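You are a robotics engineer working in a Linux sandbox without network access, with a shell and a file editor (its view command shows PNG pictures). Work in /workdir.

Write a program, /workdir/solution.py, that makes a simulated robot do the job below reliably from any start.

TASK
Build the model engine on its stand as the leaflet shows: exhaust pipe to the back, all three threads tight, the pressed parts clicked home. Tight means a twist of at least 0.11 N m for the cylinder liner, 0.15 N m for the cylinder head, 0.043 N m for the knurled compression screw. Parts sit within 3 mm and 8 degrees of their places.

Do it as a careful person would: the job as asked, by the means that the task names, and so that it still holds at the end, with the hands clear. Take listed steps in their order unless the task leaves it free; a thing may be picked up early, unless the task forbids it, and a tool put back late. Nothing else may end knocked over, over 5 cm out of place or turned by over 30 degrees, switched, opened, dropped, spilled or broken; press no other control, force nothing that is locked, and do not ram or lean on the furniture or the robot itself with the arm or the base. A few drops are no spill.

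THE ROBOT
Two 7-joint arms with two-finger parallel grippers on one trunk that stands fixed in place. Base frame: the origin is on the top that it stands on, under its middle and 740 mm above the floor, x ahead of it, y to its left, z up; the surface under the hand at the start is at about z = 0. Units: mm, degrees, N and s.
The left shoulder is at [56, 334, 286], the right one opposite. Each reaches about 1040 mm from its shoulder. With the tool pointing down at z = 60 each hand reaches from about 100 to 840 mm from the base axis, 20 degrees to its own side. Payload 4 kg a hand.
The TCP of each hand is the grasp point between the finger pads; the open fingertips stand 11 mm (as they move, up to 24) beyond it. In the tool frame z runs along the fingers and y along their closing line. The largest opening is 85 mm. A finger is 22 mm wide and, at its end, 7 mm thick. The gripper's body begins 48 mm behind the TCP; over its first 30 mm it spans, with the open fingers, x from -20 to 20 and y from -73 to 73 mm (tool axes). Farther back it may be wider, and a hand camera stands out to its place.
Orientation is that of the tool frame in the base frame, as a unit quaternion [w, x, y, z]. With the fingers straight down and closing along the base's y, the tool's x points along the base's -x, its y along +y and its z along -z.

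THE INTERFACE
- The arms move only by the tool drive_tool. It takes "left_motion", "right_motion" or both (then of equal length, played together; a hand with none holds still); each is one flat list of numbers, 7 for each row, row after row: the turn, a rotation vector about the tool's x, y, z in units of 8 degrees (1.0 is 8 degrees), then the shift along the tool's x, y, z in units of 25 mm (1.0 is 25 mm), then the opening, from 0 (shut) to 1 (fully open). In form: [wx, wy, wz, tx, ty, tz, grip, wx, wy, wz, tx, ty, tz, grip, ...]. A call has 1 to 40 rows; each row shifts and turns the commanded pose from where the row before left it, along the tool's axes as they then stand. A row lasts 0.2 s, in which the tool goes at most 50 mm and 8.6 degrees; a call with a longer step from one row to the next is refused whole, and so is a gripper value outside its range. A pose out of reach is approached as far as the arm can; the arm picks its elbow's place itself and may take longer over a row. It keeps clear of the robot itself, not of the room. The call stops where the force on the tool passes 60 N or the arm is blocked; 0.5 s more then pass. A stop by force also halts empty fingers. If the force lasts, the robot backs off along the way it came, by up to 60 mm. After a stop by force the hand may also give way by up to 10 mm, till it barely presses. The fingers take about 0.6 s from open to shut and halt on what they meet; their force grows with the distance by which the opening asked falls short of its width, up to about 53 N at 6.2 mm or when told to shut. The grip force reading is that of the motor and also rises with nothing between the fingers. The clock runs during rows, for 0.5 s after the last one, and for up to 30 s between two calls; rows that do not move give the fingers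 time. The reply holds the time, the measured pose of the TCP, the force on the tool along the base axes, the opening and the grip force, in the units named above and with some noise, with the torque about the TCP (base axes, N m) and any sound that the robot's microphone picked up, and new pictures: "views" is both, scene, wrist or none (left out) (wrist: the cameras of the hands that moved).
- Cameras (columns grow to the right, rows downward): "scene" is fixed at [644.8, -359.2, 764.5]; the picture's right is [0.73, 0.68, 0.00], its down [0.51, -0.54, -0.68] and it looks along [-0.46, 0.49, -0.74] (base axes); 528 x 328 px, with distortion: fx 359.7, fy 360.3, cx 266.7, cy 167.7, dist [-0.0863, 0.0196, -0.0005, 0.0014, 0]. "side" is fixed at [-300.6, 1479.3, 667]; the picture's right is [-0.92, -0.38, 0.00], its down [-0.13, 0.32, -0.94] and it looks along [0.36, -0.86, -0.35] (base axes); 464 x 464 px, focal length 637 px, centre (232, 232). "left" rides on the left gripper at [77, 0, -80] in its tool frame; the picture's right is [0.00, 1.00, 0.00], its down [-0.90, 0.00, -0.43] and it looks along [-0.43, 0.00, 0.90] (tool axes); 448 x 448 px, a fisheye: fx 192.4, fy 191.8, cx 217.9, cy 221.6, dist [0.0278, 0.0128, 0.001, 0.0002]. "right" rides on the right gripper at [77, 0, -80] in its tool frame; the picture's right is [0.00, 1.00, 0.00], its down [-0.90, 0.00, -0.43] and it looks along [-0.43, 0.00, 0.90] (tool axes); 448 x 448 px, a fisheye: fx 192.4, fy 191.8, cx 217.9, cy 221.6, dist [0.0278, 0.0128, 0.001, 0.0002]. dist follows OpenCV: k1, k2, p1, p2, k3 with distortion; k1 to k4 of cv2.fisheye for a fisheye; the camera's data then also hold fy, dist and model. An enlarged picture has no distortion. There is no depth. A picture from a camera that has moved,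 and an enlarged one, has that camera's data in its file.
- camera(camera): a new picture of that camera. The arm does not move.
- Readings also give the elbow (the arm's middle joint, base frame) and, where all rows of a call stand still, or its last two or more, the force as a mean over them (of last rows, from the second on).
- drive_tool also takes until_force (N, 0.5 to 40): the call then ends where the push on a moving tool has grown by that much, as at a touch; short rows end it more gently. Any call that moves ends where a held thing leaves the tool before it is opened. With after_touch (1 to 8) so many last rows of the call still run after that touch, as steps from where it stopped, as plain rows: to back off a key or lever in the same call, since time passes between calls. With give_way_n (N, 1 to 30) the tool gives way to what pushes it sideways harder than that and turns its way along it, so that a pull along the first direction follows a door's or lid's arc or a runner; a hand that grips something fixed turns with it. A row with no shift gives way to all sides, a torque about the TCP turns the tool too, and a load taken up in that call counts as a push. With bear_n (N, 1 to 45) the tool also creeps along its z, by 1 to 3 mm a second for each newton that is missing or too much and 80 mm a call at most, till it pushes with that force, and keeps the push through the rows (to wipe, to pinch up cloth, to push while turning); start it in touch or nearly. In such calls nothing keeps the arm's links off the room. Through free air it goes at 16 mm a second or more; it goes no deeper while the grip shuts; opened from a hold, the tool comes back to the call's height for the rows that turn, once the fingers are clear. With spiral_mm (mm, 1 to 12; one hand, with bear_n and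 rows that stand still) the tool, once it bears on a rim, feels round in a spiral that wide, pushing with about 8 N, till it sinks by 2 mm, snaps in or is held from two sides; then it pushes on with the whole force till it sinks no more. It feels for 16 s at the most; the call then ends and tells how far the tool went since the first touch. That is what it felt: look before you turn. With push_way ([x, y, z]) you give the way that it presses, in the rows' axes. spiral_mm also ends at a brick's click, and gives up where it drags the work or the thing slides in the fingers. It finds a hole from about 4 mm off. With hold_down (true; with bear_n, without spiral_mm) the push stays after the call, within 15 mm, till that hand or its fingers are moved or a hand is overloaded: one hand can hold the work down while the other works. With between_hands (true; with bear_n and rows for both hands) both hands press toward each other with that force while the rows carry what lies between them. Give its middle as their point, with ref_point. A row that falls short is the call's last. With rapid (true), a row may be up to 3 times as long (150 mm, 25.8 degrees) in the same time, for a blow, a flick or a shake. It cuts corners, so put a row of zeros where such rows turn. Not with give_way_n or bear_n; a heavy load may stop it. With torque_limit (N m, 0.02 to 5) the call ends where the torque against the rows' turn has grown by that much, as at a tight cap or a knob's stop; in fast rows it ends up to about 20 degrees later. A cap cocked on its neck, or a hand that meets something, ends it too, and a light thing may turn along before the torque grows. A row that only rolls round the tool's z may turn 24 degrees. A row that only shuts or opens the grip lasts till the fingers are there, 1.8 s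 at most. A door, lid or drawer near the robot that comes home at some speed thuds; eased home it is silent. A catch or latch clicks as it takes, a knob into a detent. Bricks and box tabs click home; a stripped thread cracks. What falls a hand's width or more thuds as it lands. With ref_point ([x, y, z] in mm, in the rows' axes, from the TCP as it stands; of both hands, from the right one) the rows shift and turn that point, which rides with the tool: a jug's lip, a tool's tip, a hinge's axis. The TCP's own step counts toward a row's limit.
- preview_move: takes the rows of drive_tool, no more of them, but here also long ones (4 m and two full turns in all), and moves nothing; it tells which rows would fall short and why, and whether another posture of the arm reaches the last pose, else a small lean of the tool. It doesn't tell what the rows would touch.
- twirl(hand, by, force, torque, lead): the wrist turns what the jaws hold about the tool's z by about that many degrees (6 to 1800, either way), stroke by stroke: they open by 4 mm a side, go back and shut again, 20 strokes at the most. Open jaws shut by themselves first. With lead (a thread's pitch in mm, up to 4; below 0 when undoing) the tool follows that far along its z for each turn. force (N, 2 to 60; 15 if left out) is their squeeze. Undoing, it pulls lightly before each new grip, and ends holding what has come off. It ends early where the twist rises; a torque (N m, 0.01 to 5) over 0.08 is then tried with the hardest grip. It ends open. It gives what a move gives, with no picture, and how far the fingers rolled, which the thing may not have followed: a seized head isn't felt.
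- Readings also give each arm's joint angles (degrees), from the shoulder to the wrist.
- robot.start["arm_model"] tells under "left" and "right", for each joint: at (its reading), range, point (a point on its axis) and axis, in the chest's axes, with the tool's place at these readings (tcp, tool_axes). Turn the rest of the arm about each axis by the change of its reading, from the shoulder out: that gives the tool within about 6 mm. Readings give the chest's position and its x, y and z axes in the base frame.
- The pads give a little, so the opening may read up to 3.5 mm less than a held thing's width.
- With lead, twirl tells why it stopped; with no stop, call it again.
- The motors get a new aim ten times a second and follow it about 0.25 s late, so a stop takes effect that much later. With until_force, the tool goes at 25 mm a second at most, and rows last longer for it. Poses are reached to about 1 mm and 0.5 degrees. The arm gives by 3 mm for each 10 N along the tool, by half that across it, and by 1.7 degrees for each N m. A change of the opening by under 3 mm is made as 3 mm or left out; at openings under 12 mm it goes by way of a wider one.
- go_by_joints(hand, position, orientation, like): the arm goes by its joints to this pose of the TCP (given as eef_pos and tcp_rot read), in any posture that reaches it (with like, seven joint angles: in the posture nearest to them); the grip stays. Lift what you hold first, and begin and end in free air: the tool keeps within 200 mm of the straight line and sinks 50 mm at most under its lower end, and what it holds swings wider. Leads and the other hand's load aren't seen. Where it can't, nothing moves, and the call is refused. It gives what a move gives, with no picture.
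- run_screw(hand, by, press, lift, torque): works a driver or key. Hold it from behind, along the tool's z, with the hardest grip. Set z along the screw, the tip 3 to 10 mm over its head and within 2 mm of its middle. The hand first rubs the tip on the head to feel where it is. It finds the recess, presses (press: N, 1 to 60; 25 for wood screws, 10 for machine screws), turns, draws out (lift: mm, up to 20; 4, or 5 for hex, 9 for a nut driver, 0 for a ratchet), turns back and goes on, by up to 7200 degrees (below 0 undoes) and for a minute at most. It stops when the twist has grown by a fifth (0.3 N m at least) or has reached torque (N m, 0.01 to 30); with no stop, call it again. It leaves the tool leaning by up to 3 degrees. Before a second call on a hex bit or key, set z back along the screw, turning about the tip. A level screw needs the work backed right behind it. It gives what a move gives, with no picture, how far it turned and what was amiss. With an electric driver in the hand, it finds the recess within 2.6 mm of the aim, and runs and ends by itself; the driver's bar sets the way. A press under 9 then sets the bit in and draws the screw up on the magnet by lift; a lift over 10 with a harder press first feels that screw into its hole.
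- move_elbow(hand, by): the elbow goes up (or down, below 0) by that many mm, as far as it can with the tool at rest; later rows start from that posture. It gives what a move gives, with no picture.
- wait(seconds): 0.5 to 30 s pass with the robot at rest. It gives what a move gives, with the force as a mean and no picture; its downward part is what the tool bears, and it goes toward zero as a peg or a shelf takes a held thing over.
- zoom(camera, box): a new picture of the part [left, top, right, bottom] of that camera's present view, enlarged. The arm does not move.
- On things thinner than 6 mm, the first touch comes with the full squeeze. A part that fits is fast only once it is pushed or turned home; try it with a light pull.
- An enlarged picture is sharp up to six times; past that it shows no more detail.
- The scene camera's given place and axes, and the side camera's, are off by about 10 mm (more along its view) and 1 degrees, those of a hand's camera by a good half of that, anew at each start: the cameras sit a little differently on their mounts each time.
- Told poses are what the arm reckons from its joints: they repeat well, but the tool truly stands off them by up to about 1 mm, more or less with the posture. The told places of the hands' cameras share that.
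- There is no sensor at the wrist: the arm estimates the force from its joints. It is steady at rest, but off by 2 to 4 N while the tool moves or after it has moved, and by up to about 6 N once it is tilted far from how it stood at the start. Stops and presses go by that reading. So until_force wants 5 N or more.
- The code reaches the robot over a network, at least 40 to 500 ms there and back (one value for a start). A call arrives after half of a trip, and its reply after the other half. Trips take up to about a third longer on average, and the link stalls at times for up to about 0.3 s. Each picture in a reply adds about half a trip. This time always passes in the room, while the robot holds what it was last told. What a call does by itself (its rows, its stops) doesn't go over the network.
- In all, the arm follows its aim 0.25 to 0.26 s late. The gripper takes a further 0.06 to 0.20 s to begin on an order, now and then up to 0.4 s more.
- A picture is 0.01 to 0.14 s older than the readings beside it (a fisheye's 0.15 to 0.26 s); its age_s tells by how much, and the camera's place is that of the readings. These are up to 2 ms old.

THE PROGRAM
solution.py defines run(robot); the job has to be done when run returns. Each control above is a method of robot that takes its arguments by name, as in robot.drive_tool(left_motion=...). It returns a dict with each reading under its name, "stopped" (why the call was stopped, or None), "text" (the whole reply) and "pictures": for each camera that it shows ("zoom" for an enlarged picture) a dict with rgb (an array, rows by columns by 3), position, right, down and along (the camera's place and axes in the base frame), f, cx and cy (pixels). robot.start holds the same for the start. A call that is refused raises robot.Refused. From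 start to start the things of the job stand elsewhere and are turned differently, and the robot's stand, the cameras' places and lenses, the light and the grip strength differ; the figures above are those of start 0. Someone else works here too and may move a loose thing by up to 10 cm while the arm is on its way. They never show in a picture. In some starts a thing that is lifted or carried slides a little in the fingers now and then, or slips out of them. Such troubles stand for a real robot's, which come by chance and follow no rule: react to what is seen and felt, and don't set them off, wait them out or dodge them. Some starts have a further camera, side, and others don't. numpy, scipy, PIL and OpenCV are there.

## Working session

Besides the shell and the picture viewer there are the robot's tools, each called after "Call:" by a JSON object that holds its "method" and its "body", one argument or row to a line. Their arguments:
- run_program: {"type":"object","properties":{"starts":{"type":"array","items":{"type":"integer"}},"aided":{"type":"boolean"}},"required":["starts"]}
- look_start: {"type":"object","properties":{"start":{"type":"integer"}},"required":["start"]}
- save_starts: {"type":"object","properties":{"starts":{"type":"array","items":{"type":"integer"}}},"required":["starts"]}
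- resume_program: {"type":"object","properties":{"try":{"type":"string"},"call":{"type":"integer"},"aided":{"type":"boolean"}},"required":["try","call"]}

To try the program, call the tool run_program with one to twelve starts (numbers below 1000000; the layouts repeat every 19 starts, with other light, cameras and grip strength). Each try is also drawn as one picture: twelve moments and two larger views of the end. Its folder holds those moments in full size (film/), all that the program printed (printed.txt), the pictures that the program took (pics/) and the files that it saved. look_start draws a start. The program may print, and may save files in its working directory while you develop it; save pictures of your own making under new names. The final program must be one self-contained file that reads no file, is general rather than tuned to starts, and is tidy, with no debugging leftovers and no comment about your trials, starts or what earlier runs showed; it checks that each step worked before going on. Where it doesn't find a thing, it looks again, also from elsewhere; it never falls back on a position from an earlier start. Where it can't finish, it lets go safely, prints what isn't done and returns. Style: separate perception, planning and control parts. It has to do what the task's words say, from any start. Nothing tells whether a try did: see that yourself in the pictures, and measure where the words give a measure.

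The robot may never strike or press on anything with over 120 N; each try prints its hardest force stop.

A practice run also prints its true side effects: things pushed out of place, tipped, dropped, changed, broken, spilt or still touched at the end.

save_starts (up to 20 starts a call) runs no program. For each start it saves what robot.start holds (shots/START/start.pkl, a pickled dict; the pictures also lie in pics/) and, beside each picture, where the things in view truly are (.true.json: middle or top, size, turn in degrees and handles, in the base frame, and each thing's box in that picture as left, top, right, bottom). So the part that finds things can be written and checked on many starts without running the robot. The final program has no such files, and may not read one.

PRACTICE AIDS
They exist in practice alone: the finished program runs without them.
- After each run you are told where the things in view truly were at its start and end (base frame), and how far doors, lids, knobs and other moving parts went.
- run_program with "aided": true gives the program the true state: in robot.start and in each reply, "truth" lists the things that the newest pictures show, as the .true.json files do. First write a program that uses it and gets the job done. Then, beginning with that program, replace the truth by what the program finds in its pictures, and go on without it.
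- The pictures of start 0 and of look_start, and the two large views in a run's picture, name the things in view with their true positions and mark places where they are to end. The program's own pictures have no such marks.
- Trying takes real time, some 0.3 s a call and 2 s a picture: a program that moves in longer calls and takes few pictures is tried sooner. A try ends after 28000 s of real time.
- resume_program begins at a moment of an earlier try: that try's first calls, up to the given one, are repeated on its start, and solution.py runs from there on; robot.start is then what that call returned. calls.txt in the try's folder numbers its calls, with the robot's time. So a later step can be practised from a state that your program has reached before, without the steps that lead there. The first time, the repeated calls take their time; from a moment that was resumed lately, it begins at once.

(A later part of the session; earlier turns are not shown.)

```bash
cd /workdir; sed -n 900,1420p solution.py
```

```text
            kernel[local[..., 0] > 0] = 0
        match = cv2.filter2D(evidence, -1, kernel / np.abs(kernel).sum(), borderType=cv2.BORDER_CONSTANT)
        return match.max(), GROUND.reshape(-1, 2)[match.argmax()], yaw

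    rough = max(map(best_at, yaws), key=lambda found: found[0])[2]
    return max((best_at(rough + extra) for extra in np.arange(-2, 2.1, 0.5)), key=lambda found: found[0])


def find_board(views):
    blue = blueness(views, BOARD_SIZE[2], True, lambda samples: np.percentile(samples, [25, 92]) @ [0.4, 0.6])
    match, middle, yaw = find_rectangle(blue, BOARD_SIZE[:2], range(-32, 33, 4))
    return Box([*middle, BOARD_SIZE[2] / 2], BOARD_SIZE, turn(Z, yaw)) if match > 0.4 else None


def find_stand(views, board, former=None):
    """Finds the stand's plate on the board. Which way round it stands is told by its former pose, or by its edges."""
    on_board = board.distance(ground_at(board.centre[2])) < 0
    blue = blueness(views, BOARD_SIZE[2] + Stand.PLATE, on_board, lambda samples: np.median(samples) - 0.16)
    match, middle, yaw = find_rectangle(-blue * on_board, Stand.SIZE, range(-90, 90, 4))

    def borne_out(stand):
        total = 0.0
        for view in views:
            pixels, normals, seen = view.trace(*stand.edges()[:2])
            if seen.any():
                total += ((view.support(pixels, normals, square_grid(10, 1), 1.0) - EDGE_BY_CHANCE) @ seen).max()
        return total

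    both = [Stand([*middle, BOARD_SIZE[2]], wrap(yaw + extra)) for extra in (0, 180)]
    likeness = (lambda stand: stand.rot[:, 0] @ former.rot[:, 0]) if former else borne_out
    return max(both, key=likeness) if match > 0.35 else None


def colour_cast(samples, start):
    """The commonest hue among the samples near a first guess."""
    for spread in (0.1, 0.06, 0.04, 0.04):
        weight = np.exp(-np.sum((samples[:, :2] - start) ** 2, axis=1) / spread ** 2)
        start = (weight @ samples[:, :2] + start) / (weight.sum() + 1)
    return start


def shading(brightness, bare, level):
    """How brightly a surface is lit from place to place, as told by its bare cells."""
    small, bare = brightness[::4, ::4], bare[::4, ::4]
    smooth = np.full(small.shape, level, np.float32)
    for sigma, spread in ((12, 0.6), (8, 0.4), (4, 0.3)):
        weight = bare * np.exp(-((small - smooth) / spread) ** 2)
        share = cv2.GaussianBlur(weight, (0, 0), sigma) + 0.02
        smooth += cv2.GaussianBlur((small - smooth) * weight, (0, 0), sigma) / share
    return cv2.resize(smooth, brightness.shape[::-1])


def hidden(view, solids, height):
    """The cells at this height that solids hide from a view."""
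    mask, eye = np.zeros(GROUND.shape[:2], np.uint8), view.place
    for solid in solids:
        rays = solid.corners(4.0) - eye
        shadow = eye[:2] + rays[:, :2] * (eye[2] - height) / np.maximum(-rays[:, 2:], 20)
        cells = ((shadow - GROUND[0, 0]) / CELL)[:, ::-1]
        cv2.fillConvexPoly(mask, cv2.convexHull(cells.round().astype(np.int32)), 1)
    return mask > 0


def colour_shares(samples):
    """For each sample, how likely it has each of the known colours."""
    means, spreads = np.array(list(COLOURS.values()), np.float32).transpose(1, 0, 2)
    odds = (1 + np.sum(((samples[:, None] - means) / spreads) ** 2, axis=2) / 6) ** -5
    return odds / (odds.sum(axis=1, keepdims=True) + 2e-4)


class Overview:
    """Pictures from above, with the light evened out and each cell sorted into the known colours."""

    HEIGHT = 18.0

    def __init__(self, views, board, solids):
        self.views, self.layers = views, []
        edge = board.distance(ground_at(board.centre[2]))
        self.on_board = edge < 0
        surfaces = {"board": edge < -5, "table": edge > 8}
        flat = [flatten(view, self.HEIGHT) for view in views]
        casts = {}
        for hand in {view.hand for view in views}:
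            cast = np.zeros(2)
            for name, region in surfaces.items():
                samples = [image[seen & region][::7] for view, (image, seen) in zip(views, flat) if view.hand is hand]
                casts[hand, name] = cast = colour_cast(np.vstack(samples) - COLOURS[name][0], cast)
        for view, (image, seen) in zip(views, flat):
            seen &= ~hidden(view, solids + view.near_things, self.HEIGHT)
            image -= self.light(image, {name: (seen & region, casts[view.hand, name]) for name, region in surfaces.items()})
            self.layers.append((colour_shares(image[seen]), seen))
        self.level = BOARD_SIZE[2] * self.on_board
        self.things = self.covered(self.level + 10)
        on_table = (np.abs(GROUND - board.centre[:2]) < TABLE_SIZE / 2 - 60).all(axis=2)
        self.likely = (on_table & (self.find_clutter({}).outline > 0)) * np.clip(1.3 - edge / 400, 0, 1)

    def light(self, image, surfaces):
        """What the light and the camera add to the colours, as told by the bare board and table."""
        bare, brightness = {}, {}
        for name, (region, cast) in surfaces.items():
            rest = image - np.float32(COLOURS[name][0])
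            bare[name], brightness[name] = region & (np.linalg.norm(rest[..., :2] - cast, axis=2) < 0.09), rest[..., 2]
        level = np.median(np.concatenate([brightness[name][bare[name]] for name in surfaces] + [[0.0]]))
        board, table = (np.dstack([np.broadcast_to(cast, GROUND.shape), shading(brightness[name], bare[name], level)])
                        for name, (_, cast) in surfaces.items())
        return np.where(self.on_board[..., None], board, table)

    def share(self, colours):
        """For each picture, how likely each cell has one of these weighted colours, and the cells that it shows."""
        for shares, seen in self.layers:
            likely = np.zeros(seen.shape, np.float32)
            likely[seen] = shares @ [colours.get(name, 0) for name in COLOURS]
            yield likely, seen

    def merged(self, maps, height, doubt):
        """The weighted mean of one map for each picture, for things at this height."""
        total = np.zeros(GROUND.shape, np.float32)
        for view, (values, weight) in zip(self.views, maps):
            cells = (view.on_plane(view.project(ground_at(height)), self.HEIGHT)[..., :2] - GROUND[0, 0]) / CELL
            planes = np.dstack([values * weight, weight]).astype(np.float32)
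            total += cv2.remap(planes, cells[..., ::-1].astype(np.float32), None, cv2.INTER_LINEAR)
        return total[..., 0] / np.maximum(total[..., 1] + doubt, 1)

    def covered(self, height):
        """For each cell at this height, from -1 where the bare table or board shows to 1 where something covers it."""
        votes = [(1 - 2 * (table + board * self.on_board), seen)
                 for (table, seen), (board, _) in zip(self.share({"table": 1}), self.share({"board": 1}))]
        return self.merged(votes, height, 0.0)

    def find_leaflet(self):
        """The leaflet's solid, found by its foot."""
        evidence = np.where(self.on_board, -1, self.covered(2.0))
        match, middle, yaw = find_rectangle(evidence, (120, LEAFLET_WIDTH), range(-32, 33, 4), open_back=True)
        if match < 0.4:
            return None
        foot, rot = np.append(middle, 0) - turn(Z, yaw) @ [60, 0, 0], turn(Z, yaw) @ turn(Y, LEAFLET_LEAN)
        return Box(foot + rot @ [80, 0, LEAFLET_HEIGHT / 2 + 5], [160, LEAFLET_WIDTH + 10, LEAFLET_HEIGHT + 10], rot)

    def find_clutter(self, places):
        """Whatever large thing lies on the table, apart from the parts at these places."""
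        mask = (cv2.GaussianBlur(self.things, (0, 0), 1.5) > 0) & ~self.on_board
        for part, place in places.items():
            mask &= np.linalg.norm(GROUND - place[:2], axis=2) > part.shape.reach + 6
        mask = cv2.morphologyEx(mask.astype(np.uint8), cv2.MORPH_CLOSE, disc(6))
        return Heap(cv2.morphologyEx(mask, cv2.MORPH_OPEN, disc(32)) > 0)

    def match(self, part):
        """For each cell, how well the colour and the size of what lies there suit a part."""
        hole, core, apart, height = part.spot
        radius = np.linalg.norm(square_grid(44, CELL), axis=1).reshape(45, 45)
        inner, outer, middle = ((ring / max(1, ring.sum())).astype(np.float32) for ring in (
            (radius >= hole) & (radius <= core), (radius > apart) & (radius <= apart + 7), radius < hole - 3))
        kernel = inner - outer - 0.5 * middle
        maps = [(cv2.filter2D(likely, -1, kernel), cv2.filter2D(seen.astype(np.float32), -1, inner) ** 2)
                for likely, seen in self.share(part.colours)]
        colour = self.merged(maps, self.level + height, 0.3)
        return colour * (0.5 + 0.25 * cv2.filter2D(self.things, -1, kernel)) * self.likely

    def peaks(self, match, count):
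        match = match.copy()
        for _ in range(count):
            cell = np.unravel_index(match.argmax(), match.shape)
            if match[cell] > 0.06:
                yield cell
            match[np.linalg.norm(GROUND - GROUND[cell], axis=2) < 25] = 0

    def place_at(self, part, cell):
        return np.append(GROUND[cell], self.level[cell] + min(part.shape.length / 2, part.shape.radius + 9))

    def sightings(self, part, within=None):
        """The likeliest places of a part, the best first: anywhere, or on a plate."""
        region = within.distance(ground_at(within.centre[2])) < 15 if within else 1
        return [self.place_at(part, cell) for cell in self.peaks(self.match(part) * region, 5 if within else 3)]

    def find_parts(self, parts):
        """The places of these parts, shared out so that no two get the same."""
        matches = [self.match(part) for part in parts]
        spots = []
        for _, cell in sorted((-match[cell], cell) for match in matches for cell in self.peaks(match, 3)):
            if not any(spot[cell] for spot in spots):
                spots.append(np.linalg.norm(GROUND - GROUND[cell], axis=2) < 18)
        scores = np.array([[match[spot].max() for spot in spots] for match in matches]).reshape(len(parts), -1)
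        return {parts[i]: self.place_at(parts[i], next(self.peaks(matches[i] * spots[j], 1)))
                for i, j in zip(*linear_sum_assignment(-np.sqrt(scores.clip(0)))) if scores[i, j] > 0.06}


class Heap:
    """A soft thing of unknown height, taken to rise steeply from its outline."""

    def __init__(self, mask):
        inside, outside = (cv2.distanceTransform(m.astype(np.uint8), cv2.DIST_L2, 5) for m in (mask, ~mask))
        self.outline = np.minimum(outside - inside, 500) * CELL

    def distance(self, points):
        cells = np.clip(np.round((points[..., :2] - GROUND[0, 0]) / CELL).astype(int), 0, np.array(self.outline.shape) - 1)
        beside, height = self.outline[cells[..., 0], cells[..., 1]], points[..., 2]
        return np.maximum(np.maximum(beside, height - 140), (height - 10 + 1.5 * beside) / 1.8)


LAMP_AT, LAMP_SIZE = np.array([-25.0, 565.0, 220.0]), np.array([180.0, 200.0, 210.0])


class Scene:
    """What is known of the table: fixed things, the stand, and where the parts are, exactly or roughly."""

    def __init__(self, start):
        self.trunk = [Cylinder([0, 0, 0], [0, 0, 65], 55), Box([-15, 0, 62], [180, 60, 125]),
                      Cylinder([0, 0, 100], [-200, 0, 1000], 22)]
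        self.fixed = {"table": Box([300, 0, -50], [3000, 3000, 100]), "behind": Box([-450, 0, 500], [200, 3000, 1000]),
                      "unseen": Box([450, 0, 110], [600, 1400, 220])}
        for hand in ("left", "right"):
            base = Chain(start, hand).base * [1, 1, 0]
            self.fixed[hand] = Cylinder(base, base + 330 * Z, 55)
        self.stand = self.board = None
        self.poses, self.rough, self.mounted = {}, {}, set()
        self.clicks, self.failed_grips = 0, []

    def furnish(self, board):
        """Notes the board, the shelves around the table that it lies in the middle of, and the lamp that reaches over."""
        self.board = self.fixed["board"] = board
        middle = board.centre * [1, 1, 0]
        for name, way in (("ahead", X), ("left side", Y), ("right side", -Y)):
            self.fixed[name] = Box(middle + way * (np.append(TABLE_SIZE, 0) / 2 + 1000), [2000, 2000, 2000])
        self.fixed["lamp"] = Box(middle + LAMP_AT, LAMP_SIZE)

    def listen(self, reply):
        """Counts the fits that were heard to click home, less those that came loose."""
        heard = str(reply.get("heard"))
        self.clicks += heard.count("snap") + heard.count("click") - heard.count("pop")

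    def solids(self, without=()):
        solids = self.trunk + [solid for name, solid in self.fixed.items() if name not in without]
        return solids + self.things(without)

    def things(self, without=()):
        """The solids of the stand and of the parts."""
        solids = self.stand.solids() if self.stand and "stand" not in without else []
        solids += [self.stand.plate()] if solids and "plate" not in without else []
        for part in KIT:
            if part in self.poses and part not in without:
                solids += self.poses[part].solids()
            elif part in self.rough and part not in without:
                reach = part.shape.reach
                solids.append(Cylinder(self.rough[part] - reach * Z, self.rough[part] + min(reach, 30) * Z, reach + 2))
        return solids

    def screens(self):
        """The fixed things that hide the table's top."""
        names = "left", "right", "leaflet", "lamp", "holder"
        return self.trunk + [self.fixed[name] for name in names if name in self.fixed]

    def place_of(self, part):
        return self.poses[part].centre if part in self.poses else self.rough.get(part)

    def forget(self, part):
        self.poses.pop(part, None)
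        self.rough.pop(part, None)
        self.mounted.discard(part)

    def note_fall(self, part, pose):
        """A part that left the hand is to be sought on its seat if it was over that, or else right below."""
        step = step_of(part)
        if step.misfit(pose, self.stand)[0] < 12:
            self.poses[part] = step.goal(self.stand, pose.yaw, step.rest)
            self.mounted.add(part)
        else:
            self.rough[part] = np.append(pose.centre[:2], self.level_at(pose.centre) + part.shape.radius)

    def move_stand(self, stand):
        for part in self.mounted:
            on_stand = self.poses[part].seen_from(self.stand.centre, self.stand.rot)
            self.poses[part] = on_stand.carried(stand.centre, stand.rot)
        self.stand = stand

    def level_at(self, point):
        """The height of the top under a point."""
        tops = [box.centre[2] + box.half[2] for box in (self.board, self.stand.plate())
                if box.distance(np.append(point[:2], box.centre[2])) < 0]
        return max(tops, default=0.0)

    def above_tops(self, point):
        """How far a point is from the table, the board and the stand's plate."""
        return min(box.distance(point) for box in (self.fixed["table"], self.board, self.stand.plate()))

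    def free_spots(self, part, near):
        """Places on the board with room around them, the handiest first."""
        board = self.board
        grid = square_grid(max(board.half), 15.0)
        grid = grid[(np.abs(grid) < board.half[:2] - 32).all(axis=1)]
        spots = board.centre + np.column_stack([grid, np.full(len(grid), board.half[2])]) @ board.rot.T
        room = distance_to(self.solids((part, "table", "board")), spots + 10 * Z)
        cost = np.linalg.norm(spots - near, axis=1) / 250 + 90 / room.clip(1, 85)
        for hand in ("left", "right"):
            cost += np.maximum(0, 290 - self.fixed[hand].distance(spots)) / 60
        chosen = []
        for i in np.argsort(cost):
            if room[i] > part.shape.reach + 8 and all(np.linalg.norm(spots[i] - spot) > 55 for spot in chosen):
                chosen.append(spots[i])
        return chosen


# ----------------------------------------------------------------------------
# Planning: postures, ways and places to look from
# ----------------------------------------------------------------------------

TALLEST_PART = 72.0
PARKED = np.array([0.0, -28.0, 0.0, 62.0, 0.0, 95.0, 0.0])


class NoWay(Exception):
    """A step that cannot be done as things stand."""


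class Lost(Exception):
    """A part is not where it was expected, or no longer in the hand."""


class Loose(Exception):
    """The part that the next one goes onto has left its own seat."""


def legs_of(stops):
    return [(u, v) for u, v in zip(stops, stops[1:]) if np.abs(u - v).max() > 0.01]


class Planner:
    """Finds postures and ways for one arm that keep clear of the scene and of the other arm at rest."""

    def __init__(self, name, chain, scene):
        self.name, self.chain, self.scene = name, chain, scene
        self.other, self.other_solids = None, []
        self.random = np.random.default_rng(0)

    def postures(self, p, R):
        """For each tool pose the best posture, and its cost (inf where there is none)."""
        best, best_cost = np.zeros((len(p), 7)), np.full(len(p), np.inf)
        for swing in (0.0, 30.0, -30.0):
            todo = np.flatnonzero(best_cost > 0.6)
            if not len(todo):
                break
            q, found = self.chain.inverse(p[todo], R[todo], swing)
            room = np.minimum(q - self.chain.low, self.chain.high - q)
            cost = abs(swing) / 100 + np.sum(np.maximum(0, 1 - room / 20) ** 2, axis=1)
            cost += np.maximum(0, 1 - np.abs(q[:, 5]) / 30) ** 2 + np.maximum(0, 1 - q[:, 3] / 35) ** 2
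            cost[~found | (room.min(axis=1) < 4)] = np.inf
            better = cost < best_cost[todo]
            best[todo[better]], best_cost[todo[better]] = q[better], cost[better]
        return best, best_cost

    def solids(self, without=()):
        return self.scene.solids(without) + self.other_solids

    def hand_room(self, p, R, spheres, without=()):
        """The least distance of the hand's spheres from the scene, for each tool pose."""
        points = np.einsum("nij,mj->nmi", R, spheres[:, :3]) + p[:, None]
        return (distance_to(self.solids(without), points) - spheres[:, 3]).min(axis=1)

    def link_rooms(self, q):
        """The least distance of the links from the scene, and that of the forearm from its own column."""
        links = arm_spheres(self.chain.forward(q)[2])[:, 2:]
        column = Cylinder(self.chain.base * [1, 1, 0], self.chain.points[1] + 50 * Z, 60)
        return [distance_to(self.solids((self.name,)), links).min(axis=1) - ARM_RADIUS,
                column.distance(links[:, 9:]).min(axis=1) - ARM_RADIUS]

    def arm_room(self, q):
        return np.minimum(*self.link_rooms(q))

    def rooms(self, q, spheres):
        """The room of the hand, of the links, and over any part that was moved unseen, for each posture."""
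        tcp, rot, _, _ = self.chain.forward(q)
        lowest = tcp[:, 2] + (rot[:, 2] @ spheres[:, :3].T - spheres[:, 3]).min(axis=1)
        return np.array([self.hand_room(tcp, rot, spheres), *self.link_rooms(q), lowest - TALLEST_PART])

    def room(self, q, spheres):
        return self.rooms(q, spheres).min(axis=0)

    def is_free(self, a, b, ends, spheres, margin):
        """Whether a straight leg between two postures keeps its distance.
        Near an end of the whole way that lacks that distance, it only has to gain it."""
        q = np.vstack([*ends, a + np.linspace(0, 1, 3 + int(np.abs(b - a).max() / 3))[:, None] * (b - a)])
        rooms, tcp = self.rooms(q, spheres), self.chain.forward(q)[0]
        need = np.full(rooms.shape, float(margin))
        for end in (0, 1):
            away = np.maximum(np.linalg.norm(tcp - tcp[end], axis=1), 2 * np.abs(q - q[end]).max(axis=1))
            need = np.minimum(need, rooms[:, end, None] + away / 10 - 3)
        return bool((rooms >= need).all())

    def straightened(self, a, b, height):
        """Five postures from a to b with the tool on a straight line, at least so high; None for those out of reach."""
        t = np.linspace(0, 1, 5)[:, None]
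        tcp, rot, _, _ = self.chain.forward(a + t * (b - a))
        line = np.maximum(tcp[0] + t * (tcp[-1] - tcp[0]), [-np.inf, -np.inf, height])
        q, found = self.chain.refine(line, rot, a + t * (b - a), 12)
        found &= ((q > self.chain.low + 2) & (q < self.chain.high - 2)).all(axis=1)
        return [posture if good else None for posture, good in zip(q, found)]

    def effort(self, legs):
        """Short, low ways with few stops take the least."""
        t = np.linspace(0, 1, 7)[:, None]
        tcp = self.chain.forward(np.vstack([u + t * (v - u) for u, v in legs]))[0]
        return np.linalg.norm(np.diff(tcp, axis=0), axis=1).sum() + tcp[:, 2].max() + 35 * len(legs)

    def route(self, a, b, spheres):
        """Postures to pass through on the way from a to b."""
        if np.abs(b - a).max() < 0.5:
            return []
        legs = self.plain_way(a, b, spheres) or self.explore(a, b, spheres)
        return [q for u, v in legs for q in self.subdivide(u, v)]

    def plain_way(self, a, b, spheres):
        """The legs of a straight way, or of one that goes up and over; None if none of these is free."""
        options = [[]]
        for height in (0, 160, 210, 280, 360):
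            up, first, middle, last, down = self.straightened(a, b, height)
            options += [[up], [middle], [down], [up, down], [up, middle, down], [up, first, middle, last, down]]
            options += [[up, np.array([via[0], 10, 0, 85, 0, 80, via[6]]), down] for via in (a, (a + b) / 2, b)]
        ways = sorted((legs_of([a, *stops, b]) for stops in options if all(q is not None for q in stops)), key=self.effort)
        return next((legs for margin in (20, 8) for legs in ways
                     if all(self.is_free(u, v, (a, b), spheres, margin) for u, v in legs)), None)

    def explore(self, a, b, spheres):
        """Grows a tree of free ways from either end until the two can be joined."""
        random, trees = self.random, [[[a]], [[b]]]
        for attempt in range(1200):
            own, other = trees[attempt % 2], trees[1 - attempt % 2]
            aim = (a + b) / 2 + random.normal(0, 1, 7) * [30, 25, 25, 25, 60, 40, 60] - [0, 20, 0, 10, 0, 0, 0]
            way = min(own, key=lambda way: np.linalg.norm(way[-1] - aim))
            q = np.clip(way[-1] + (aim - way[-1]) * random.uniform(0.15, 0.8), self.chain.low + 5, self.chain.high - 5)
            if self.is_free(way[-1], q, (a, b), spheres, 8):
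                own.append(way + [q])
                rest = min(other, key=lambda way: np.linalg.norm(way[-1] - q))
                if self.is_free(q, rest[-1], (a, b), spheres, 8):
                    return legs_of((own[-1] + rest[::-1])[::1 - 2 * (attempt % 2)])
        raise NoWay("no free way for the arm")

    def subdivide(self, a, b):
        """Splits a leg until each piece keeps the tool near its straight line."""
        t = np.linspace(0, 1, 9)[:, None]
        tcp = self.chain.forward(a + t * (b - a))[0]
        stray = np.linalg.norm(tcp - (tcp[0] + t * (tcp[-1] - tcp[0])), axis=1).max()
        if stray < 70 and tcp[:, 2].min() > min(tcp[0, 2], tcp[-1, 2]) - 25:
            return [b]
        return self.subdivide(a, (a + b) / 2) + self.subdivide((a + b) / 2, b)


def choose_view(hand, target, radius, distance, toward, screens=()):
    """A posture that puts the hand's camera near the given direction from a target, looking at it past the fingers."""
    planner, side = hand.planner, frame_about(toward)
    leans = [np.zeros(3)] + [side @ [np.cos(a), np.sin(a), 0] * 0.24 for a in np.radians([0, 90, 180, 270])]
    best_ray = turn(X, max(0.0, np.degrees(radius / distance) - 8)) @ Z
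    poses, costs = [], []
    for lean in leans:
        for reach in (distance, distance + 55):
            place = target + unit(unit(toward) + lean) * reach
            sight = target + np.linspace(0.2, 1, 25)[:, None] * (place - target)
            for yaw in range(0, 360, 30) if distance_to(screens, sight).min() > 8 else ():
                for pitch in (-20, -5, 10, 25):
                    R = tool_frame(yaw, pitch)
                    ray = unit((target - place) @ R @ CAMERA_AXES)
                    if angle_between(ray, Z) < 46 - np.degrees(radius / distance) and ray[1] < best_ray[1] + 0.06:
                        poses.append((place - R @ CAMERA_AT, R))
                        costs.append(np.linalg.norm(lean) * 3 + (reach - distance) / 90 + angle_between(ray, best_ray) / 90)
    if not poses:
        return None
    p, R = np.array([pose[0] for pose in poses]), np.array([pose[1] for pose in poses])
    q, cost = planner.postures(p, R)
    cost += np.array(costs) + np.abs(q - hand.q).max(axis=1) / 200
    order = [i for i in np.argsort(cost) if np.isfinite(cost[i])]
    for first in range(0, len(order), 12):
        batch = order[first:first + 12]
        free = planner.room(q[batch], hand.spheres()) > 15
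        if free.any():
            return q[batch[int(np.argmax(free))]]
    return None


def calibration_postures(hand, stand):
    """Postures that show the stand in different parts of the picture, with the hand turned differently."""
    side, postures = np.sign(hand.chain.base[1]), []
    for yaw, pitch, place in ((180, 10, (-60, -20, 250)), (90 * side, 10, (0, 0, 200)), (20 * side, 25, (75, -20, 260)),
                              (20 * side, 25, (-75, -20, 260)), (30 * side, -20, (0, 0, 230)),
                              (-70 * side, 5, (0, -40, 210))):
        R = np.array([tool_frame(yaw + extra, pitch) for extra in (0, 25, -25, 50, -50)])
        q, cost = hand.planner.postures(stand.at([0, 0, 45]) - R @ (CAMERA_AT + CAMERA_AXES @ place), R)
        postures += list(q[np.isfinite(cost) & (hand.planner.room(q, hand.spheres()) > 20)][:1])
    return postures


# ----------------------------------------------------------------------------
# Planning: grips and places to set a part down
# ----------------------------------------------------------------------------

HOVER, SIGHT = 80.0, 70.0
PAD_HALF_WIDTH, PAD_LENGTH = 11.0, 34.0
SHANK_WIDTH, SHANK_HOLD = 6.0, 13.5
STANDING, LYING, HANGING = "standing", "lying", "as it hangs"


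class Grip:
    """A tool pose that takes a part. The lean is the angle between the tool and the part's axis.
    A grip with an attitude is for setting the part down so; one without is for fitting it."""

    def __init__(self, part, pose, p, R, lean, cost, by_shank=False):
        self.part, self.pose, self.p, self.R, self.lean, self.cost = part, pose, p, R, lean, cost
        self.held, self.by_shank = pose.seen_from(p, R), by_shank
        self.width = SHANK_WIDTH if by_shank else span(part, self.held)
        self.hand = self.opening = self.posture = self.attitude = None

    def repeats(self, other, opening):
        """Whether, opened so far, the fingers would come down about where those of another grip on the part did."""
        return abs(self.R[:, 1] @ other.R[:, 1]) > 0.9 and opening >= other.opening


def is_endwise(held):
    return abs(held.axis[1]) > 0.7


def span(part, held):
    """How wide a held part is between the pads."""
    return part.shape.length if is_endwise(held) else part.width
```

```bash
cd /workdir; sed -n 1420,1980p solution.py
```

```text
def tool_for(held, goal):
    """The tool pose that brings a part, held so, to the goal."""
    R = goal.rot @ held.rot.T
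    return goal.centre - R @ held.centre, R


def load_spheres(held):
    """Spheres that cover a part in the hand."""
    around = CLOCK_FACE @ held.rot.T
    points = [held.at(height) + (radius - 1) * around for radius, low, high in held.shape.drums if high - low > 2
              for height in np.linspace(low + 1, high - 1, 2 + int((high - low) / 14))]
    rows = [np.column_stack([np.vstack(points), np.ones(12 * len(points))])]
    if held.shape.rod:
        start, end, radius, height = held.shape.rod
        rows += [[*(held.at(height) + x * held.rot[:, 0]), radius] for x in np.linspace(start, end, 6)]
    return np.vstack(rows)


def azimuths(part, pose, all_round=False):
    """Frames about the part's axis, one for each closing line that is worth a try."""
    if part.shape.rod and not all_round:
        return [pose.rot @ turn(Z, angle) for angle in (0, 180, 15, -15, 165, -165)]
    base = turn(Z, heading(pose.axis)) @ turn(Y, pose.tilt)
    frames = [base @ turn(Z, angle) for angle in range(0, 360, 15)]
    return [frame for frame in frames if abs(frame[2, 1]) < 0.45]


def straight_grips(part, pose):
    """Grips along the part's axis, from its top."""
    grips = []
    for extra in (0, 3, 6):
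        if part.hold + extra <= part.band[1] - 4 and pose.tilt < 58:
            p = pose.at(part.hold + extra + fingertip(part.width))
            grips += [Grip(part, pose, p, frame @ DOWN, 0.0, extra / 6 + abs(frame[2, 1]))
                      for frame in azimuths(part, pose)]
    return grips


def pad_places(part, lean):
    """Places of the part's middle between the pads, as tool x and z, and how surely each holds it."""
    x, z = square_grid(30, 1.0).T
    z = z + fingertip(part.width) - 10
    along = np.array([np.sin(np.radians(lean)), -np.cos(np.radians(lean))])
    heights = np.arange(part.band[0] + 0.25, part.band[1], 0.5) - part.shape.length / 2
    lengths = []
    for off in (-1.8, 1.8):
        u = x[:, None] + heights * along[0] - off * along[1]
        v = fingertip(part.width) - (z[:, None] + heights * along[1] + off * along[0])
        lengths.append(0.5 * np.sum((np.abs(u) < PAD_HALF_WIDTH) & (v > 0) & (v < PAD_LENGTH), axis=1))
    sureness = np.minimum(np.minimum(*lengths), 16.0) - 0.03 * np.hypot(x, z - fingertip(part.width) + 6)
    lowest = (fingertip(part.width) - z) * along[1] - x * along[0] - PAD_HALF_WIDTH * abs(along[0]) + part.shape.length / 2
    for radius, _, high in part.shape.drums:
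        if radius > part.width / 2 + 1:
            sureness[lowest - PAD_LENGTH * max(0, along[1]) < high + 3] = 0
    return np.column_stack([x, 0 * x, z])[sureness > 3], sureness[sureness > 3]


def tip_heights(part, places, R, middle_height):
    """How high the fingertips' lowest corner is when the part's middle is at that height."""
    corners = np.array([[x, y * (part.width / 2 + 10), fingertip(part.width)] for x in (-11, 11) for y in (-1, 1)])
    return middle_height + (corners @ R[2]).min() - places @ R[2]


def from_above(frames):
    return [R for R in frames if R[2, 2] < -0.48 and R[2, 0] > -0.75]


def turning_grips(part, pose, attitude):
    """Grips with which the part can be set down standing, or else lying, on a flat top."""
    grips = []
    rest_height = part.shape.radius if attitude == LYING else part.shape.length / 2
    for lean in range(-150, 151, 5):
        pitch = rest_pitch(lean, attitude)
        frames = from_above(frame @ turn(Y, lean) @ DOWN for frame in azimuths(part, pose))
        if not frames or not -48 <= pitch <= 61:
            continue
        places, sureness = pad_places(part, lean)
        spare = tip_heights(part, places, tool_frame(0, pitch), rest_height)
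        for R in frames:
            room = np.minimum(spare, tip_heights(part, places, R, pose.centre[2] - pose.bottom()))
            for least in (2.0, 4.0, 8.0):
                if (room >= least).any():
                    best = np.argmax(np.where(room >= least, sureness, -1))
                    cost = 6 / sureness[best] + 1 / least + 2 * abs(R[2, 1]) + (pitch / 90) ** 2 + (1 + R[2, 2]) * 0.8
                    grips.append(Grip(part, pose, pose.centre - R @ places[best], R, lean, cost))
    return grips


def rest_pitch(lean, attitude):
    return lean - np.copysign(90, lean) if attitude == LYING else lean


def shank_grips(pose):
    """Grips for a screw that has fallen over: its bar then keeps the pads off the knurl."""
    grips = []
    for lean, depth, cost in ((90, 5.5, 0.0), (90, 4.0, 0.5), (-90, 5.5, 2.0), (-90, 4.0, 2.5), (180, 0.0, 0.0)):
        edge = [PAD_HALF_WIDTH * np.sin(np.radians(lean)), 0, fingertip(SHANK_WIDTH) - depth]
        grips += [Grip(SCREW, pose, pose.at(SHANK_HOLD) - R @ edge, R, lean, cost + 2 * abs(R[2, 1]), by_shank=True)
                  for R in from_above(frame @ turn(Y, lean) @ DOWN for frame in azimuths(SCREW, pose, True))]
    return grips


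def side_grips(part, pose):
    """Grips across the part at any lean, also with the pads' edges alone."""
    grips = []
    for lean in range(-180, 180, 15):
        places, sureness = pad_places(part, lean)
        for R in from_above(frame @ turn(Y, lean) @ DOWN for frame in azimuths(part, pose, part is RING)):
            room = tip_heights(part, places, R, pose.centre[2] - pose.bottom())
            for least in (2.5, 6.0, 12.0):
                for side in (-1, 0, 1):
                    fit = (room >= least) & (side * places[:, 0] >= 7 * abs(side))
                    if fit.any():
                        best = np.argmax(np.where(fit, sureness, -1))
                        cost = 12 / sureness[best] + 1 / least + 2 * abs(R[2, 1]) + 1 + R[2, 2] + abs(side) / 2
                        grips.append(Grip(part, pose, pose.centre - R @ places[best], R, lean, cost))
    return grips


def end_grips(part, pose):
    """Grips from end to end, for a part that lies along something."""
    if abs(pose.axis[2]) > 0.3:
        return []
    across = unit(np.cross(Z, pose.axis))
    frame, tip = np.column_stack([across, pose.axis, np.cross(across, pose.axis)]), fingertip(part.shape.length)
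    frames = from_above(frame @ turn(Z, flip) @ turn(Y, pitch) for flip in (0, 180) for pitch in range(-60, 61, 15))
    return [Grip(part, pose, pose.centre - R @ [x, 0, tip - depth], R, 90.0, 4 / depth + abs(x) / 5 + 1 + R[2, 2])
            for R in frames for x in (-6, -3, 0, 3, 6) for depth in (3, 5, 7, 10)]


def reachable(hand, p, R, spheres, without, least, hover=HOVER):
    """For tool poses that are come to from above: the postures over them, and their costs (inf if barred)."""
    planner, rises = hand.planner, (0.0, 12.0, 30.0, 55.0, hover)
    room = np.min([planner.hand_room(p + rise * Z, R, spheres, without) for rise in rises], axis=0)
    cost, above = np.full(len(p), np.inf), np.zeros((len(p), 7))
    free = np.flatnonzero(room >= least)
    if len(free):
        q, strain = planner.postures(p[free], R[free])
        above[free], found = hand.chain.refine(p[free] + rises[-1] * Z, R[free], q)
        inside = ((above[free] > hand.chain.low + 4) & (above[free] < hand.chain.high - 4)).all(axis=1)
        clear = np.minimum(planner.arm_room(q), planner.arm_room(above[free])) > 12
        wide = np.min([planner.hand_room(p[free] + rise * Z, R[free], spheres[spheres[:, 2] < -20], without)
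                       for rise in (rises[0], rises[-1])], axis=0)
        tightness = 0.8 / room[free].clip(0.5) + 5 / wide.clip(1)
        cost[free] = np.where(found & inside & clear & (wide > 4), strain + tightness, np.inf)
    return above, cost


def feasible(grips, hand, limit=160):
    """Those of the grips that the hand can take, the best first. A grip that has failed at this place is left out,
    and counts against the hand that tried it."""
    found = []
    grips = sorted(grips, key=lambda grip: grip.cost)
    for first in range(0, len(grips), limit):
        batch = grips[first:first + limit]
        part, width, own = batch[0].part, batch[0].width, batch[0].pose.solids()
        failed = [grip for grip in hand.scene.failed_grips if np.linalg.norm(grip.pose.centre - batch[0].pose.centre) < 4]
        p, R = np.array([grip.p for grip in batch]), np.array([grip.R for grip in batch])
        shut = hand_spheres(width + 2)
        barred = (distance_to(own, np.einsum("nij,mj->nmi", R, shut[:, :3]) + p[:, None]) - shut[:, 3]).min(axis=1) < 0
        for play, penalty in ((14, 0.0), (7, 0.4)):
            blocked = [any(grip.repeats(other, width + play) for other in failed) for grip in batch]
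            todo = np.flatnonzero(~(barred | blocked))
            if not len(todo):
                continue
            spheres = np.vstack([hand_spheres(width), hand_spheres(width + play)])
            above, cost = reachable(hand, p[todo], R[todo], spheres, (part,), 1.2)
            for i, posture, extra in zip(todo, above, cost):
                if np.isfinite(extra):
                    grip = copy.copy(batch[i])
                    grip.hand, grip.opening, grip.posture = hand, width + play, posture
                    grip.cost += extra + penalty + 2 * sum(other.hand is hand for other in failed)
                    found.append(grip)
                    barred[i] = True
        if len(found) >= 12:
            break
    return sorted(found, key=lambda grip: grip.cost)


def goal_costs(hand, part, held, goals, hover=HOVER):
    """For poses that a held part might be brought to: the postures over them and their costs."""
    tools = [tool_for(held, goal) for goal in goals]
    p, R = np.array([tool[0] for tool in tools]), np.array([tool[1] for tool in tools])
    spheres = np.vstack([hand_spheres(span(part, held) + play) for play in (0, 9)])
    above, cost = reachable(hand, p, R, spheres, (part,), 0.8, hover)
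    return above, cost + (above[:, 6] / 200) ** 2 + np.abs(above - hand.q).sum(axis=1) / 400


def best_goal(hand, part, held, goals, hover=HOVER, extra=0.0):
    above, cost = goal_costs(hand, part, held, goals, hover)
    best = int(np.argmin(cost + extra))
    return goals[best], above[best], (cost + extra)[best]


def best_approach(hands, p, R, opening, without, roll=None):
    """Of several tool poses for an empty hand the best: the hand, the pose and the posture over it."""
    p = np.broadcast_to(p, (len(R), 3))
    for hand in hands:
        above, cost = reachable(hand, p, R, hand_spheres(opening), without, 0.8, 60.0)
        cost += np.abs(above - hand.q).max(axis=1) / 300 if roll is None else np.abs(hand.chain.roll(above) - roll) / 100
        best = cost.argmin()
        if np.isfinite(cost[best]):
            return hand, p[best], R[best], above[best]
    raise NoWay("neither hand can get at the engine")


def onward_costs(hands, part, goals):
    """How well a part that was laid down in each of these poses could then be stood up."""
    grips = sorted(turning_grips(part, goals[0], STANDING), key=lambda grip: grip.cost)
    samples = [next((grip for grip in grips if grip.lean * side > 0), None) for side in (-1, 1)]
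    costs = [goal_costs(hand, part, grip.held, goals)[1] for hand in hands for grip in samples if grip]
    return np.min(costs + [np.full(len(goals), 20.0)], axis=0)


def plan_rest(hand, part, held, tool, attitude, gap=0.0):
    """Where to set down a part that a tool at this pose holds: the part's pose there, the posture over that
    and the cost; None if there is no place."""
    lean = np.degrees(np.arctan2(held.axis[0], -held.axis[2]))
    resting = held.carried(tool[0], tool[1] if attitude == HANGING else tool_frame(0, rest_pitch(lean, attitude)))
    height = resting.centre[2] - resting.bottom() + gap
    for rank, spot in enumerate(hand.planner.scene.free_spots(part, resting.centre)[:6]):
        goals = [Pose(part.shape, spot + height * Z, turn(Z, yaw) @ resting.rot) for yaw in range(0, 360, 20)]
        onward = onward_costs((hand, hand.planner.other), part, goals) if abs(resting.tilt - 90) < 20 else 0.0
        goal, posture, cost = best_goal(hand, part, held, goals, extra=onward)
        if np.isfinite(cost):
            return goal, posture, cost + 0.3 * rank
    return None


def plan_any_rest(hand, attitude):
    """Where to set down what a hand holds, in this attitude if that can be done."""
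    for attitude, gap in ((attitude, 0), (STANDING, 0), (LYING, 0), (HANGING, 0), (HANGING, 8), (STANDING, 8)):
        rest = plan_rest(hand, hand.part, hand.held, (hand.p, hand.R), attitude, gap)
        if rest:
            return rest[:2]
    raise NoWay("there is no place to put the %s" % hand.part.name)


def best_grip(options):
    """Of pairs of cost and grip the cheapest grip, if possible one that the arm gets to by a plain way; or None."""
    grips = [grip for _, grip in sorted(options, key=lambda option: option[0])]
    plain = (grip for grip in grips if grip.hand.planner.plain_way(
        np.append(PARKED[:6], grip.posture[6]), grip.posture, hand_spheres(grip.opening)))
    return next(plain, grips[0]) if grips else None


def plan_fitting(hands, step, pose, stand):
    """A grip with which the part can go straight to its place, or None. The first hand is preferred."""
    part, options = step.part, []
    for rank, hand in enumerate(hands):
        for grip in feasible(straight_grips(part, pose), hand)[:6]:
            cost = best_goal(hand, part, grip.held, step.goals(stand), step.entry + SIGHT)[2]
            if np.isfinite(cost):
                options.append((grip.cost + cost + 0.8 * rank, grip))
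    return best_grip(options)


def plan_carrying(hands, grips, attitude):
    """The best of the grips for setting their part down in the open in this attitude, or None."""
    options = []
    for rank, hand in enumerate(hands):
        best_by_lean = {}
        for grip in feasible(grips, hand):
            best_by_lean.setdefault(grip.lean, grip)
        for grip in list(best_by_lean.values())[:4]:
            rest, grip.attitude = plan_rest(hand, grip.part, grip.held, (grip.p, grip.R), attitude), attitude
            if rest:
                options.append((grip.cost + rest[2] + 0.6 * rank, grip))
    return best_grip(options)


def plan_turning(hands, part, pose):
    """A grip with which to stand the part up, or else to lay it down, or None.
    The screw cannot stand on its tip, so it is turned by passing it to the other hand."""
    if part is SCREW:
        return best_grip([(grip.cost + 0.6 * rank, grip) for rank, hand in enumerate(hands)
                          for grip in feasible(shank_grips(pose), hand)[:4]])
    return (plan_carrying(hands, turning_grips(part, pose, STANDING) + straight_grips(part, pose), STANDING)
            or plan_carrying(hands, turning_grips(part, pose, LYING), LYING))


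def plan_moving(hands, part, pose):
    """Any grip with which to get the part out of a tight place, or None."""
    return plan_carrying(hands, side_grips(part, pose), HANGING) or plan_carrying(hands, end_grips(part, pose), HANGING)


def plan_handover(giver):
    """The posture in which a hand that holds the screw's shank offers the knurl, and the other hand's grip on that."""
    taker, middle = giver.planner.other, giver.scene.board.centre * X
    across = np.sign(taker.chain.base[1]) * Y
    poses = [Pose(SCREW.shape, middle + height * Z, turn(Z, heading(across) + yaw) @ turn(Y, tilt) @ turn(Z, roll))
             for height in (240, 330, 420) for yaw in (-30, 0, 30) for tilt in (65, 90) for roll in range(0, 360, 30)]
    grips = [Grip(SCREW, pose, pose.at(SCREW.hold + fingertip(SCREW.width)), pose.rot @ turn(Z, flip) @ DOWN, 0.0, 0.0)
             for pose in poses for flip in (0, 180)]
    p, R = (np.array(column) for column in zip(*(tool_for(giver.held, grip.pose) for grip in grips)))
    offers, cost = giver.planner.postures(p, R)
    waits, strain = taker.planner.postures(np.array([grip.p - HOVER * grip.R[:, 2] for grip in grips]),
                                           np.array([grip.R for grip in grips]))
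    cost += strain + p[:, 2] / 200 + R[:, 2, 2] + (offers[:, 6] / 200) ** 2 + (waits[:, 6] / 200) ** 2
    for i in np.argsort(cost):
        if np.isfinite(cost[i]) and R[i, :, 2] @ across > 0.3 and all(
                hand.planner.room(q[i:i + 1], hand.spheres())[0] > 20 for hand, q in ((giver, offers), (taker, waits))):
            grips[i].hand, grips[i].opening, grips[i].posture = taker, SCREW.width + 12, waits[i]
            return offers[i], grips[i]
    raise NoWay("the hands cannot meet")


# ----------------------------------------------------------------------------
# Control: one arm
# ----------------------------------------------------------------------------

class Hand:
    """Moves one arm and keeps its latest readings and what it holds."""

    def __init__(self, robot, name, scene):
        self.robot, self.name, self.scene = robot, name, scene
        self.chain = Chain(robot.start, name)
        self.planner = Planner(name, self.chain, scene)
        self.lens = robot.start["pictures"][name]
        self.mount = np.zeros(3), np.eye(3)
        self.offset = np.zeros(3)
        self.part = self.held = None
        self.read(robot.start)
        self.opening = min(self.width, FULL_OPENING)
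        self.camera_seats = [(self.lens["position"] - self.p) @ self.R]

    def read(self, reply):
        self.p = np.array(reply[self.name + "_eef_pos"], float) + self.offset
        self.R = from_quat(reply[self.name + "_tcp_rot"])
        self.q = np.array(reply[self.name + "_joint angles"], float)
        self.width = float(reply[self.name + "_width"])
        self.force = np.array(reply[self.name + "_force"], float)
        self.stopped = reply["stopped"] or ""
        self.scene.listen(reply)
        if self.part and "held thing left" in self.stopped:
            self.lose()

    def lose(self):
        part, pose = self.part, self.load()
        self.part = self.held = None
        self.scene.note_fall(part, pose)
        raise Lost("the %s slipped out of the fingers" % part.name)

    @property
    def roll(self):
        return float(self.chain.roll(self.q))

    def load(self):
        """The pose of the held part."""
        return self.held.carried(self.p, self.R)

    def spheres(self):
        return np.vstack([hand_spheres(self.width)] + ([load_spheres(self.held)] if self.held else []))

    def holds(self, width):
        """Whether the fingers have halted on something of this width."""
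        return max(width - 4.5, self.opening + 0.8) < self.width < width + 2.5

    def fingers(self):
        tip = fingertip(self.width)
        return [Box(self.p + self.R @ [0, side * (self.width / 2 + 7), tip - 25], [22, 13, 50], self.R) for side in (-1, 1)]

    def in_sight(self):
        """What stands in the way of the hand's own camera."""
        return self.fingers() + (self.load().solids() if self.held else [])

    def solids(self):
        joints = self.chain.forward(self.q[None])[2][0]
        links = [Cylinder(joints[a] - 40 * unit(joints[b] - joints[a]), joints[b] + 40 * unit(joints[b] - joints[a]),
                          ARM_RADIUS) for a, b in ((1, 3), (3, 5), (5, 6))]
        return links + [Box(self.p + self.R @ [15, 0, -70], [180, 150, 200], self.R)]

    def row(self, shift=(0, 0, 0), spin=(0, 0, 0)):
        return [*(np.array(spin) / 8), *(np.array(shift) / 25), self.opening / FULL_OPENING]

    def drive(self, rows, **options):
        for first in range(0, len(rows), 40):
            motion = [float(v) for row in rows[first:first + 40] for v in row]
            self.read(self.robot.drive_tool(**{self.name + "_motion": motion}, **options))
            if self.stopped:
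                break

    def follow(self, p, R, **options):
        """Leads the tool along a row of poses that begins where it is."""
        self.drive([self.row(R[i].T @ (p[i + 1] - p[i]), np.degrees(to_rotvec(R[i].T @ R[i + 1])))
                    for i in range(len(p) - 1)], **options)

    def line(self, p, R=None, step=25.0, **options):
        spin = np.zeros(3) if R is None else to_rotvec(self.R.T @ R)
        count = int(max(np.linalg.norm(p - self.p) / step, np.degrees(np.linalg.norm(spin)) / 8)) + 1
        t = np.linspace(0, 1, count + 1)[:, None]
        self.follow(self.p + t * (p - self.p), self.R @ from_rotvec(t * spin), **options)

    def swing(self, centre, degrees, rate=6.0, lead=0.0, **options):
        """Turns the tool clockwise about the upright through a point, sinking by the lead for each turn.
        Returns how far it went."""
        angles = np.linspace(0, degrees, int(abs(degrees) / rate) + 2)[:, None]
        turns, before = from_rotvec(-np.radians(angles) * Z), self.R
        self.follow(centre + turns @ (self.p - centre) - angles / 360 * lead * Z, turns @ self.R, **options)
        return wrap(-heading((self.R @ before.T)[:, 0]) - degrees / 2) + degrees / 2

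    def settle(self, p, R, within=0.5):
        """Corrects what the arm falls short of a pose, and tells whether nothing stood against it."""
        before = self.force
        for _ in range(4):
            spin = np.degrees(to_rotvec(self.R.T @ R))
            if np.linalg.norm(self.p - p) < within and np.linalg.norm(spin) < 0.6:
                break
            self.drive([self.row(0.7 * self.R.T @ (p - self.p), 0.7 * spin)])
            if self.force[2] - before[2] > 12:
                return False
        return True

    def descend(self, p, R, within=0.5, origin=Z):
        """Goes to a pose in free air, as a rule from above, and tells whether it met nothing on the way."""
        self.line(p + 2 * origin, R, step=5, until_force=11)
        return np.linalg.norm(self.p - p) < 6 and self.settle(p, R, within)

    def bear(self, force, **options):
        """Pushes straight down."""
        self.drive([self.row()] * 4, bear_n=force, push_way=(self.R.T @ -Z).tolist(), **options)

    def rise(self, by):
        self.line(self.p + by * Z, step=12)

    def back_off(self):
        """Draws the hand up if it is close to something."""
        if not self.parked and self.planner.room(self.q[None], self.spheres())[0] < 10:
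            self.rise(HOVER)

    def set_opening(self, width):
        self.opening = float(np.clip(width, 0, FULL_OPENING))
        self.drive([self.row()])

    def twirl(self, degrees, torque):
        """Turns a threaded part stroke by stroke. Returns how far the fingers rolled and whether the twist was reached."""
        reply = self.robot.twirl(hand=self.name, by=degrees, force=20, torque=torque, lead=float(np.sign(degrees)))
        self.read(reply)
        self.opening = min(self.width, FULL_OPENING)
        return abs(float(reply["fingers rolled"])), "torque asked" in self.stopped

    def travel(self, goal):
        """Goes to a posture by a free way, with the other arm out of the way."""
        self.planner.other.park()
        self.go(self.planner.route(self.q, goal, self.spheres()))

    def try_travel(self, goal):
        """Tells whether there is a way to a posture, and takes it if so."""
        try:
            stops = self.planner.route(self.q, goal, self.spheres())
        except NoWay:
            return False
        self.planner.other.park()
        self.go(stops)
        return True

    def go_past(self, goal):
        """Goes to a posture by a free way, with the other arm staying where it is."""
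        planner = copy.copy(self.planner)
        planner.other_solids = planner.other.solids()
        self.go(planner.route(self.q, goal, self.spheres()))

    def go(self, stops):
        for q in stops:
            p, R, _, _ = self.chain.forward(q[None])
            try:
                self.read(self.robot.go_by_joints(hand=self.name, position=p[0].tolist(), orientation=to_quat(R[0]),
                                                  like=q.tolist()))
            except self.robot.Refused:
                t = np.linspace(0, 1, 2 + int(np.abs(q - self.q).sum() / 3))[:, None]
                self.follow(*self.chain.forward(self.q + t * (q - self.q))[:2])
            if self.stopped:
                raise NoWay("the %s arm was stopped: %s" % (self.name, self.stopped))

    @property
    def parked(self):
        return np.abs(self.q - PARKED)[:6].max() < 12

    def park(self):
        if not self.parked:
            self.go_past(np.append(PARKED[:6], self.q[6]))
            self.planner.other.planner.other_solids = self.solids()

    def told_camera(self):
        """Where the hand's camera is, by its seat on the tool as the pictures so far have told that."""
        return self.p + self.R @ np.median(self.camera_seats, axis=0)

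    def camera(self):
        """The true place and axes of the hand's camera."""
        axes = self.R @ CAMERA_AXES
        return self.told_camera() + axes @ self.mount[0], axes @ self.mount[1]

    def zoom(self, target, radius):
        """An enlarged picture of the ball of this radius about a point. From then on the tool's place is
        reckoned from that picture's camera, so that it agrees with what the picture shows."""
        place, axes = self.camera()
        rim = target + radius * CLOCK_FACE @ frame_about(target - place).T
        pixels = fisheye_pixels(self.lens, (rim - place) @ axes)
        middle = (pixels.min(axis=0) + pixels.max(axis=0)) / 2
        half = max(12.0, np.ptp(pixels, axis=0).max() / 2)
        size = np.array(self.lens["rgb"].shape[1::-1])
        box = np.concatenate([np.clip(middle - half, 0, size - 16), np.clip(middle + half, 16, size)])
        reply = self.robot.zoom(camera=self.name, box=[int(round(v)) for v in box])
        self.scene.listen(reply)
        picture = reply["pictures"]["zoom"]
        self.camera_seats.append((picture["position"] - self.p + self.offset) @ self.R)
        change = picture["position"] - self.told_camera()
        self.p, self.offset = self.p + change, self.offset + change
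        return View(picture, self)


# ----------------------------------------------------------------------------
# Control: leading the cameras about
# ----------------------------------------------------------------------------

SWEEPS = [[(x, y) for y in (380, 190, 0, -380, -190) for x in (170, 440)],
          [(x, y) for y in (480, 285, 95, -480, -285, -95) for x in (110, 320)]]
GOOD_FIT, FAIR_FIT, POOR_FIT = 0.5, 0.4, 0.33


class Lookout:
    """Takes the pictures that are needed and keeps the scene up to date."""

    def __init__(self, hands, scene):
        self.hands, self.scene = hands, scene

    def handiest(self, point):
        """Both hands, first the one that is better placed for a point."""
        def awkwardness(hand):
            reach = np.linalg.norm((point - hand.chain.base)[:2])
            return max(reach - 330, 4 * (330 - reach)) - 80 * (not hand.parked)
        return sorted(self.hands, key=awkwardness)

    def screened(self, views, thing):
        """Tells the views what may hide a thing from them."""
        for view in views:
            view.blockers = view.near_things + self.scene.screens() + self.scene.things((thing,))
        return views

    def view_from(self, hand, point, radius, distance, toward, screens=()):
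        """A list of the picture from that side, which is empty if the camera cannot get there."""
        posture = choose_view(hand, point, radius, distance, toward, screens)
        return [hand.zoom(point, radius)] if posture is not None and hand.try_travel(posture) else []

    def views_around(self, hand, point, radius, distance, screens=()):
        views, first = [], heading(hand.camera()[0] - point)
        for bearing, tilt in ((0, 28), (120, 28), (240, 28), (60, 28), (180, 28), (300, 28), (0, 0)):
            if len(views) < 3:
                views += self.view_from(hand, point, radius, distance, slanted(first + bearing, tilt), screens)
        return views

    def views_from_above(self, stations):
        return [view for x, y in stations
                for view in self.view_from(self.hands[int(y < -50)], np.array([x, y, 10.0]), 185, 460, Z)]

    def views_over(self, point):
        return self.views_from_above([point[:2] + [0, 70], point[:2] - [0, 70]])

    def survey(self):
```

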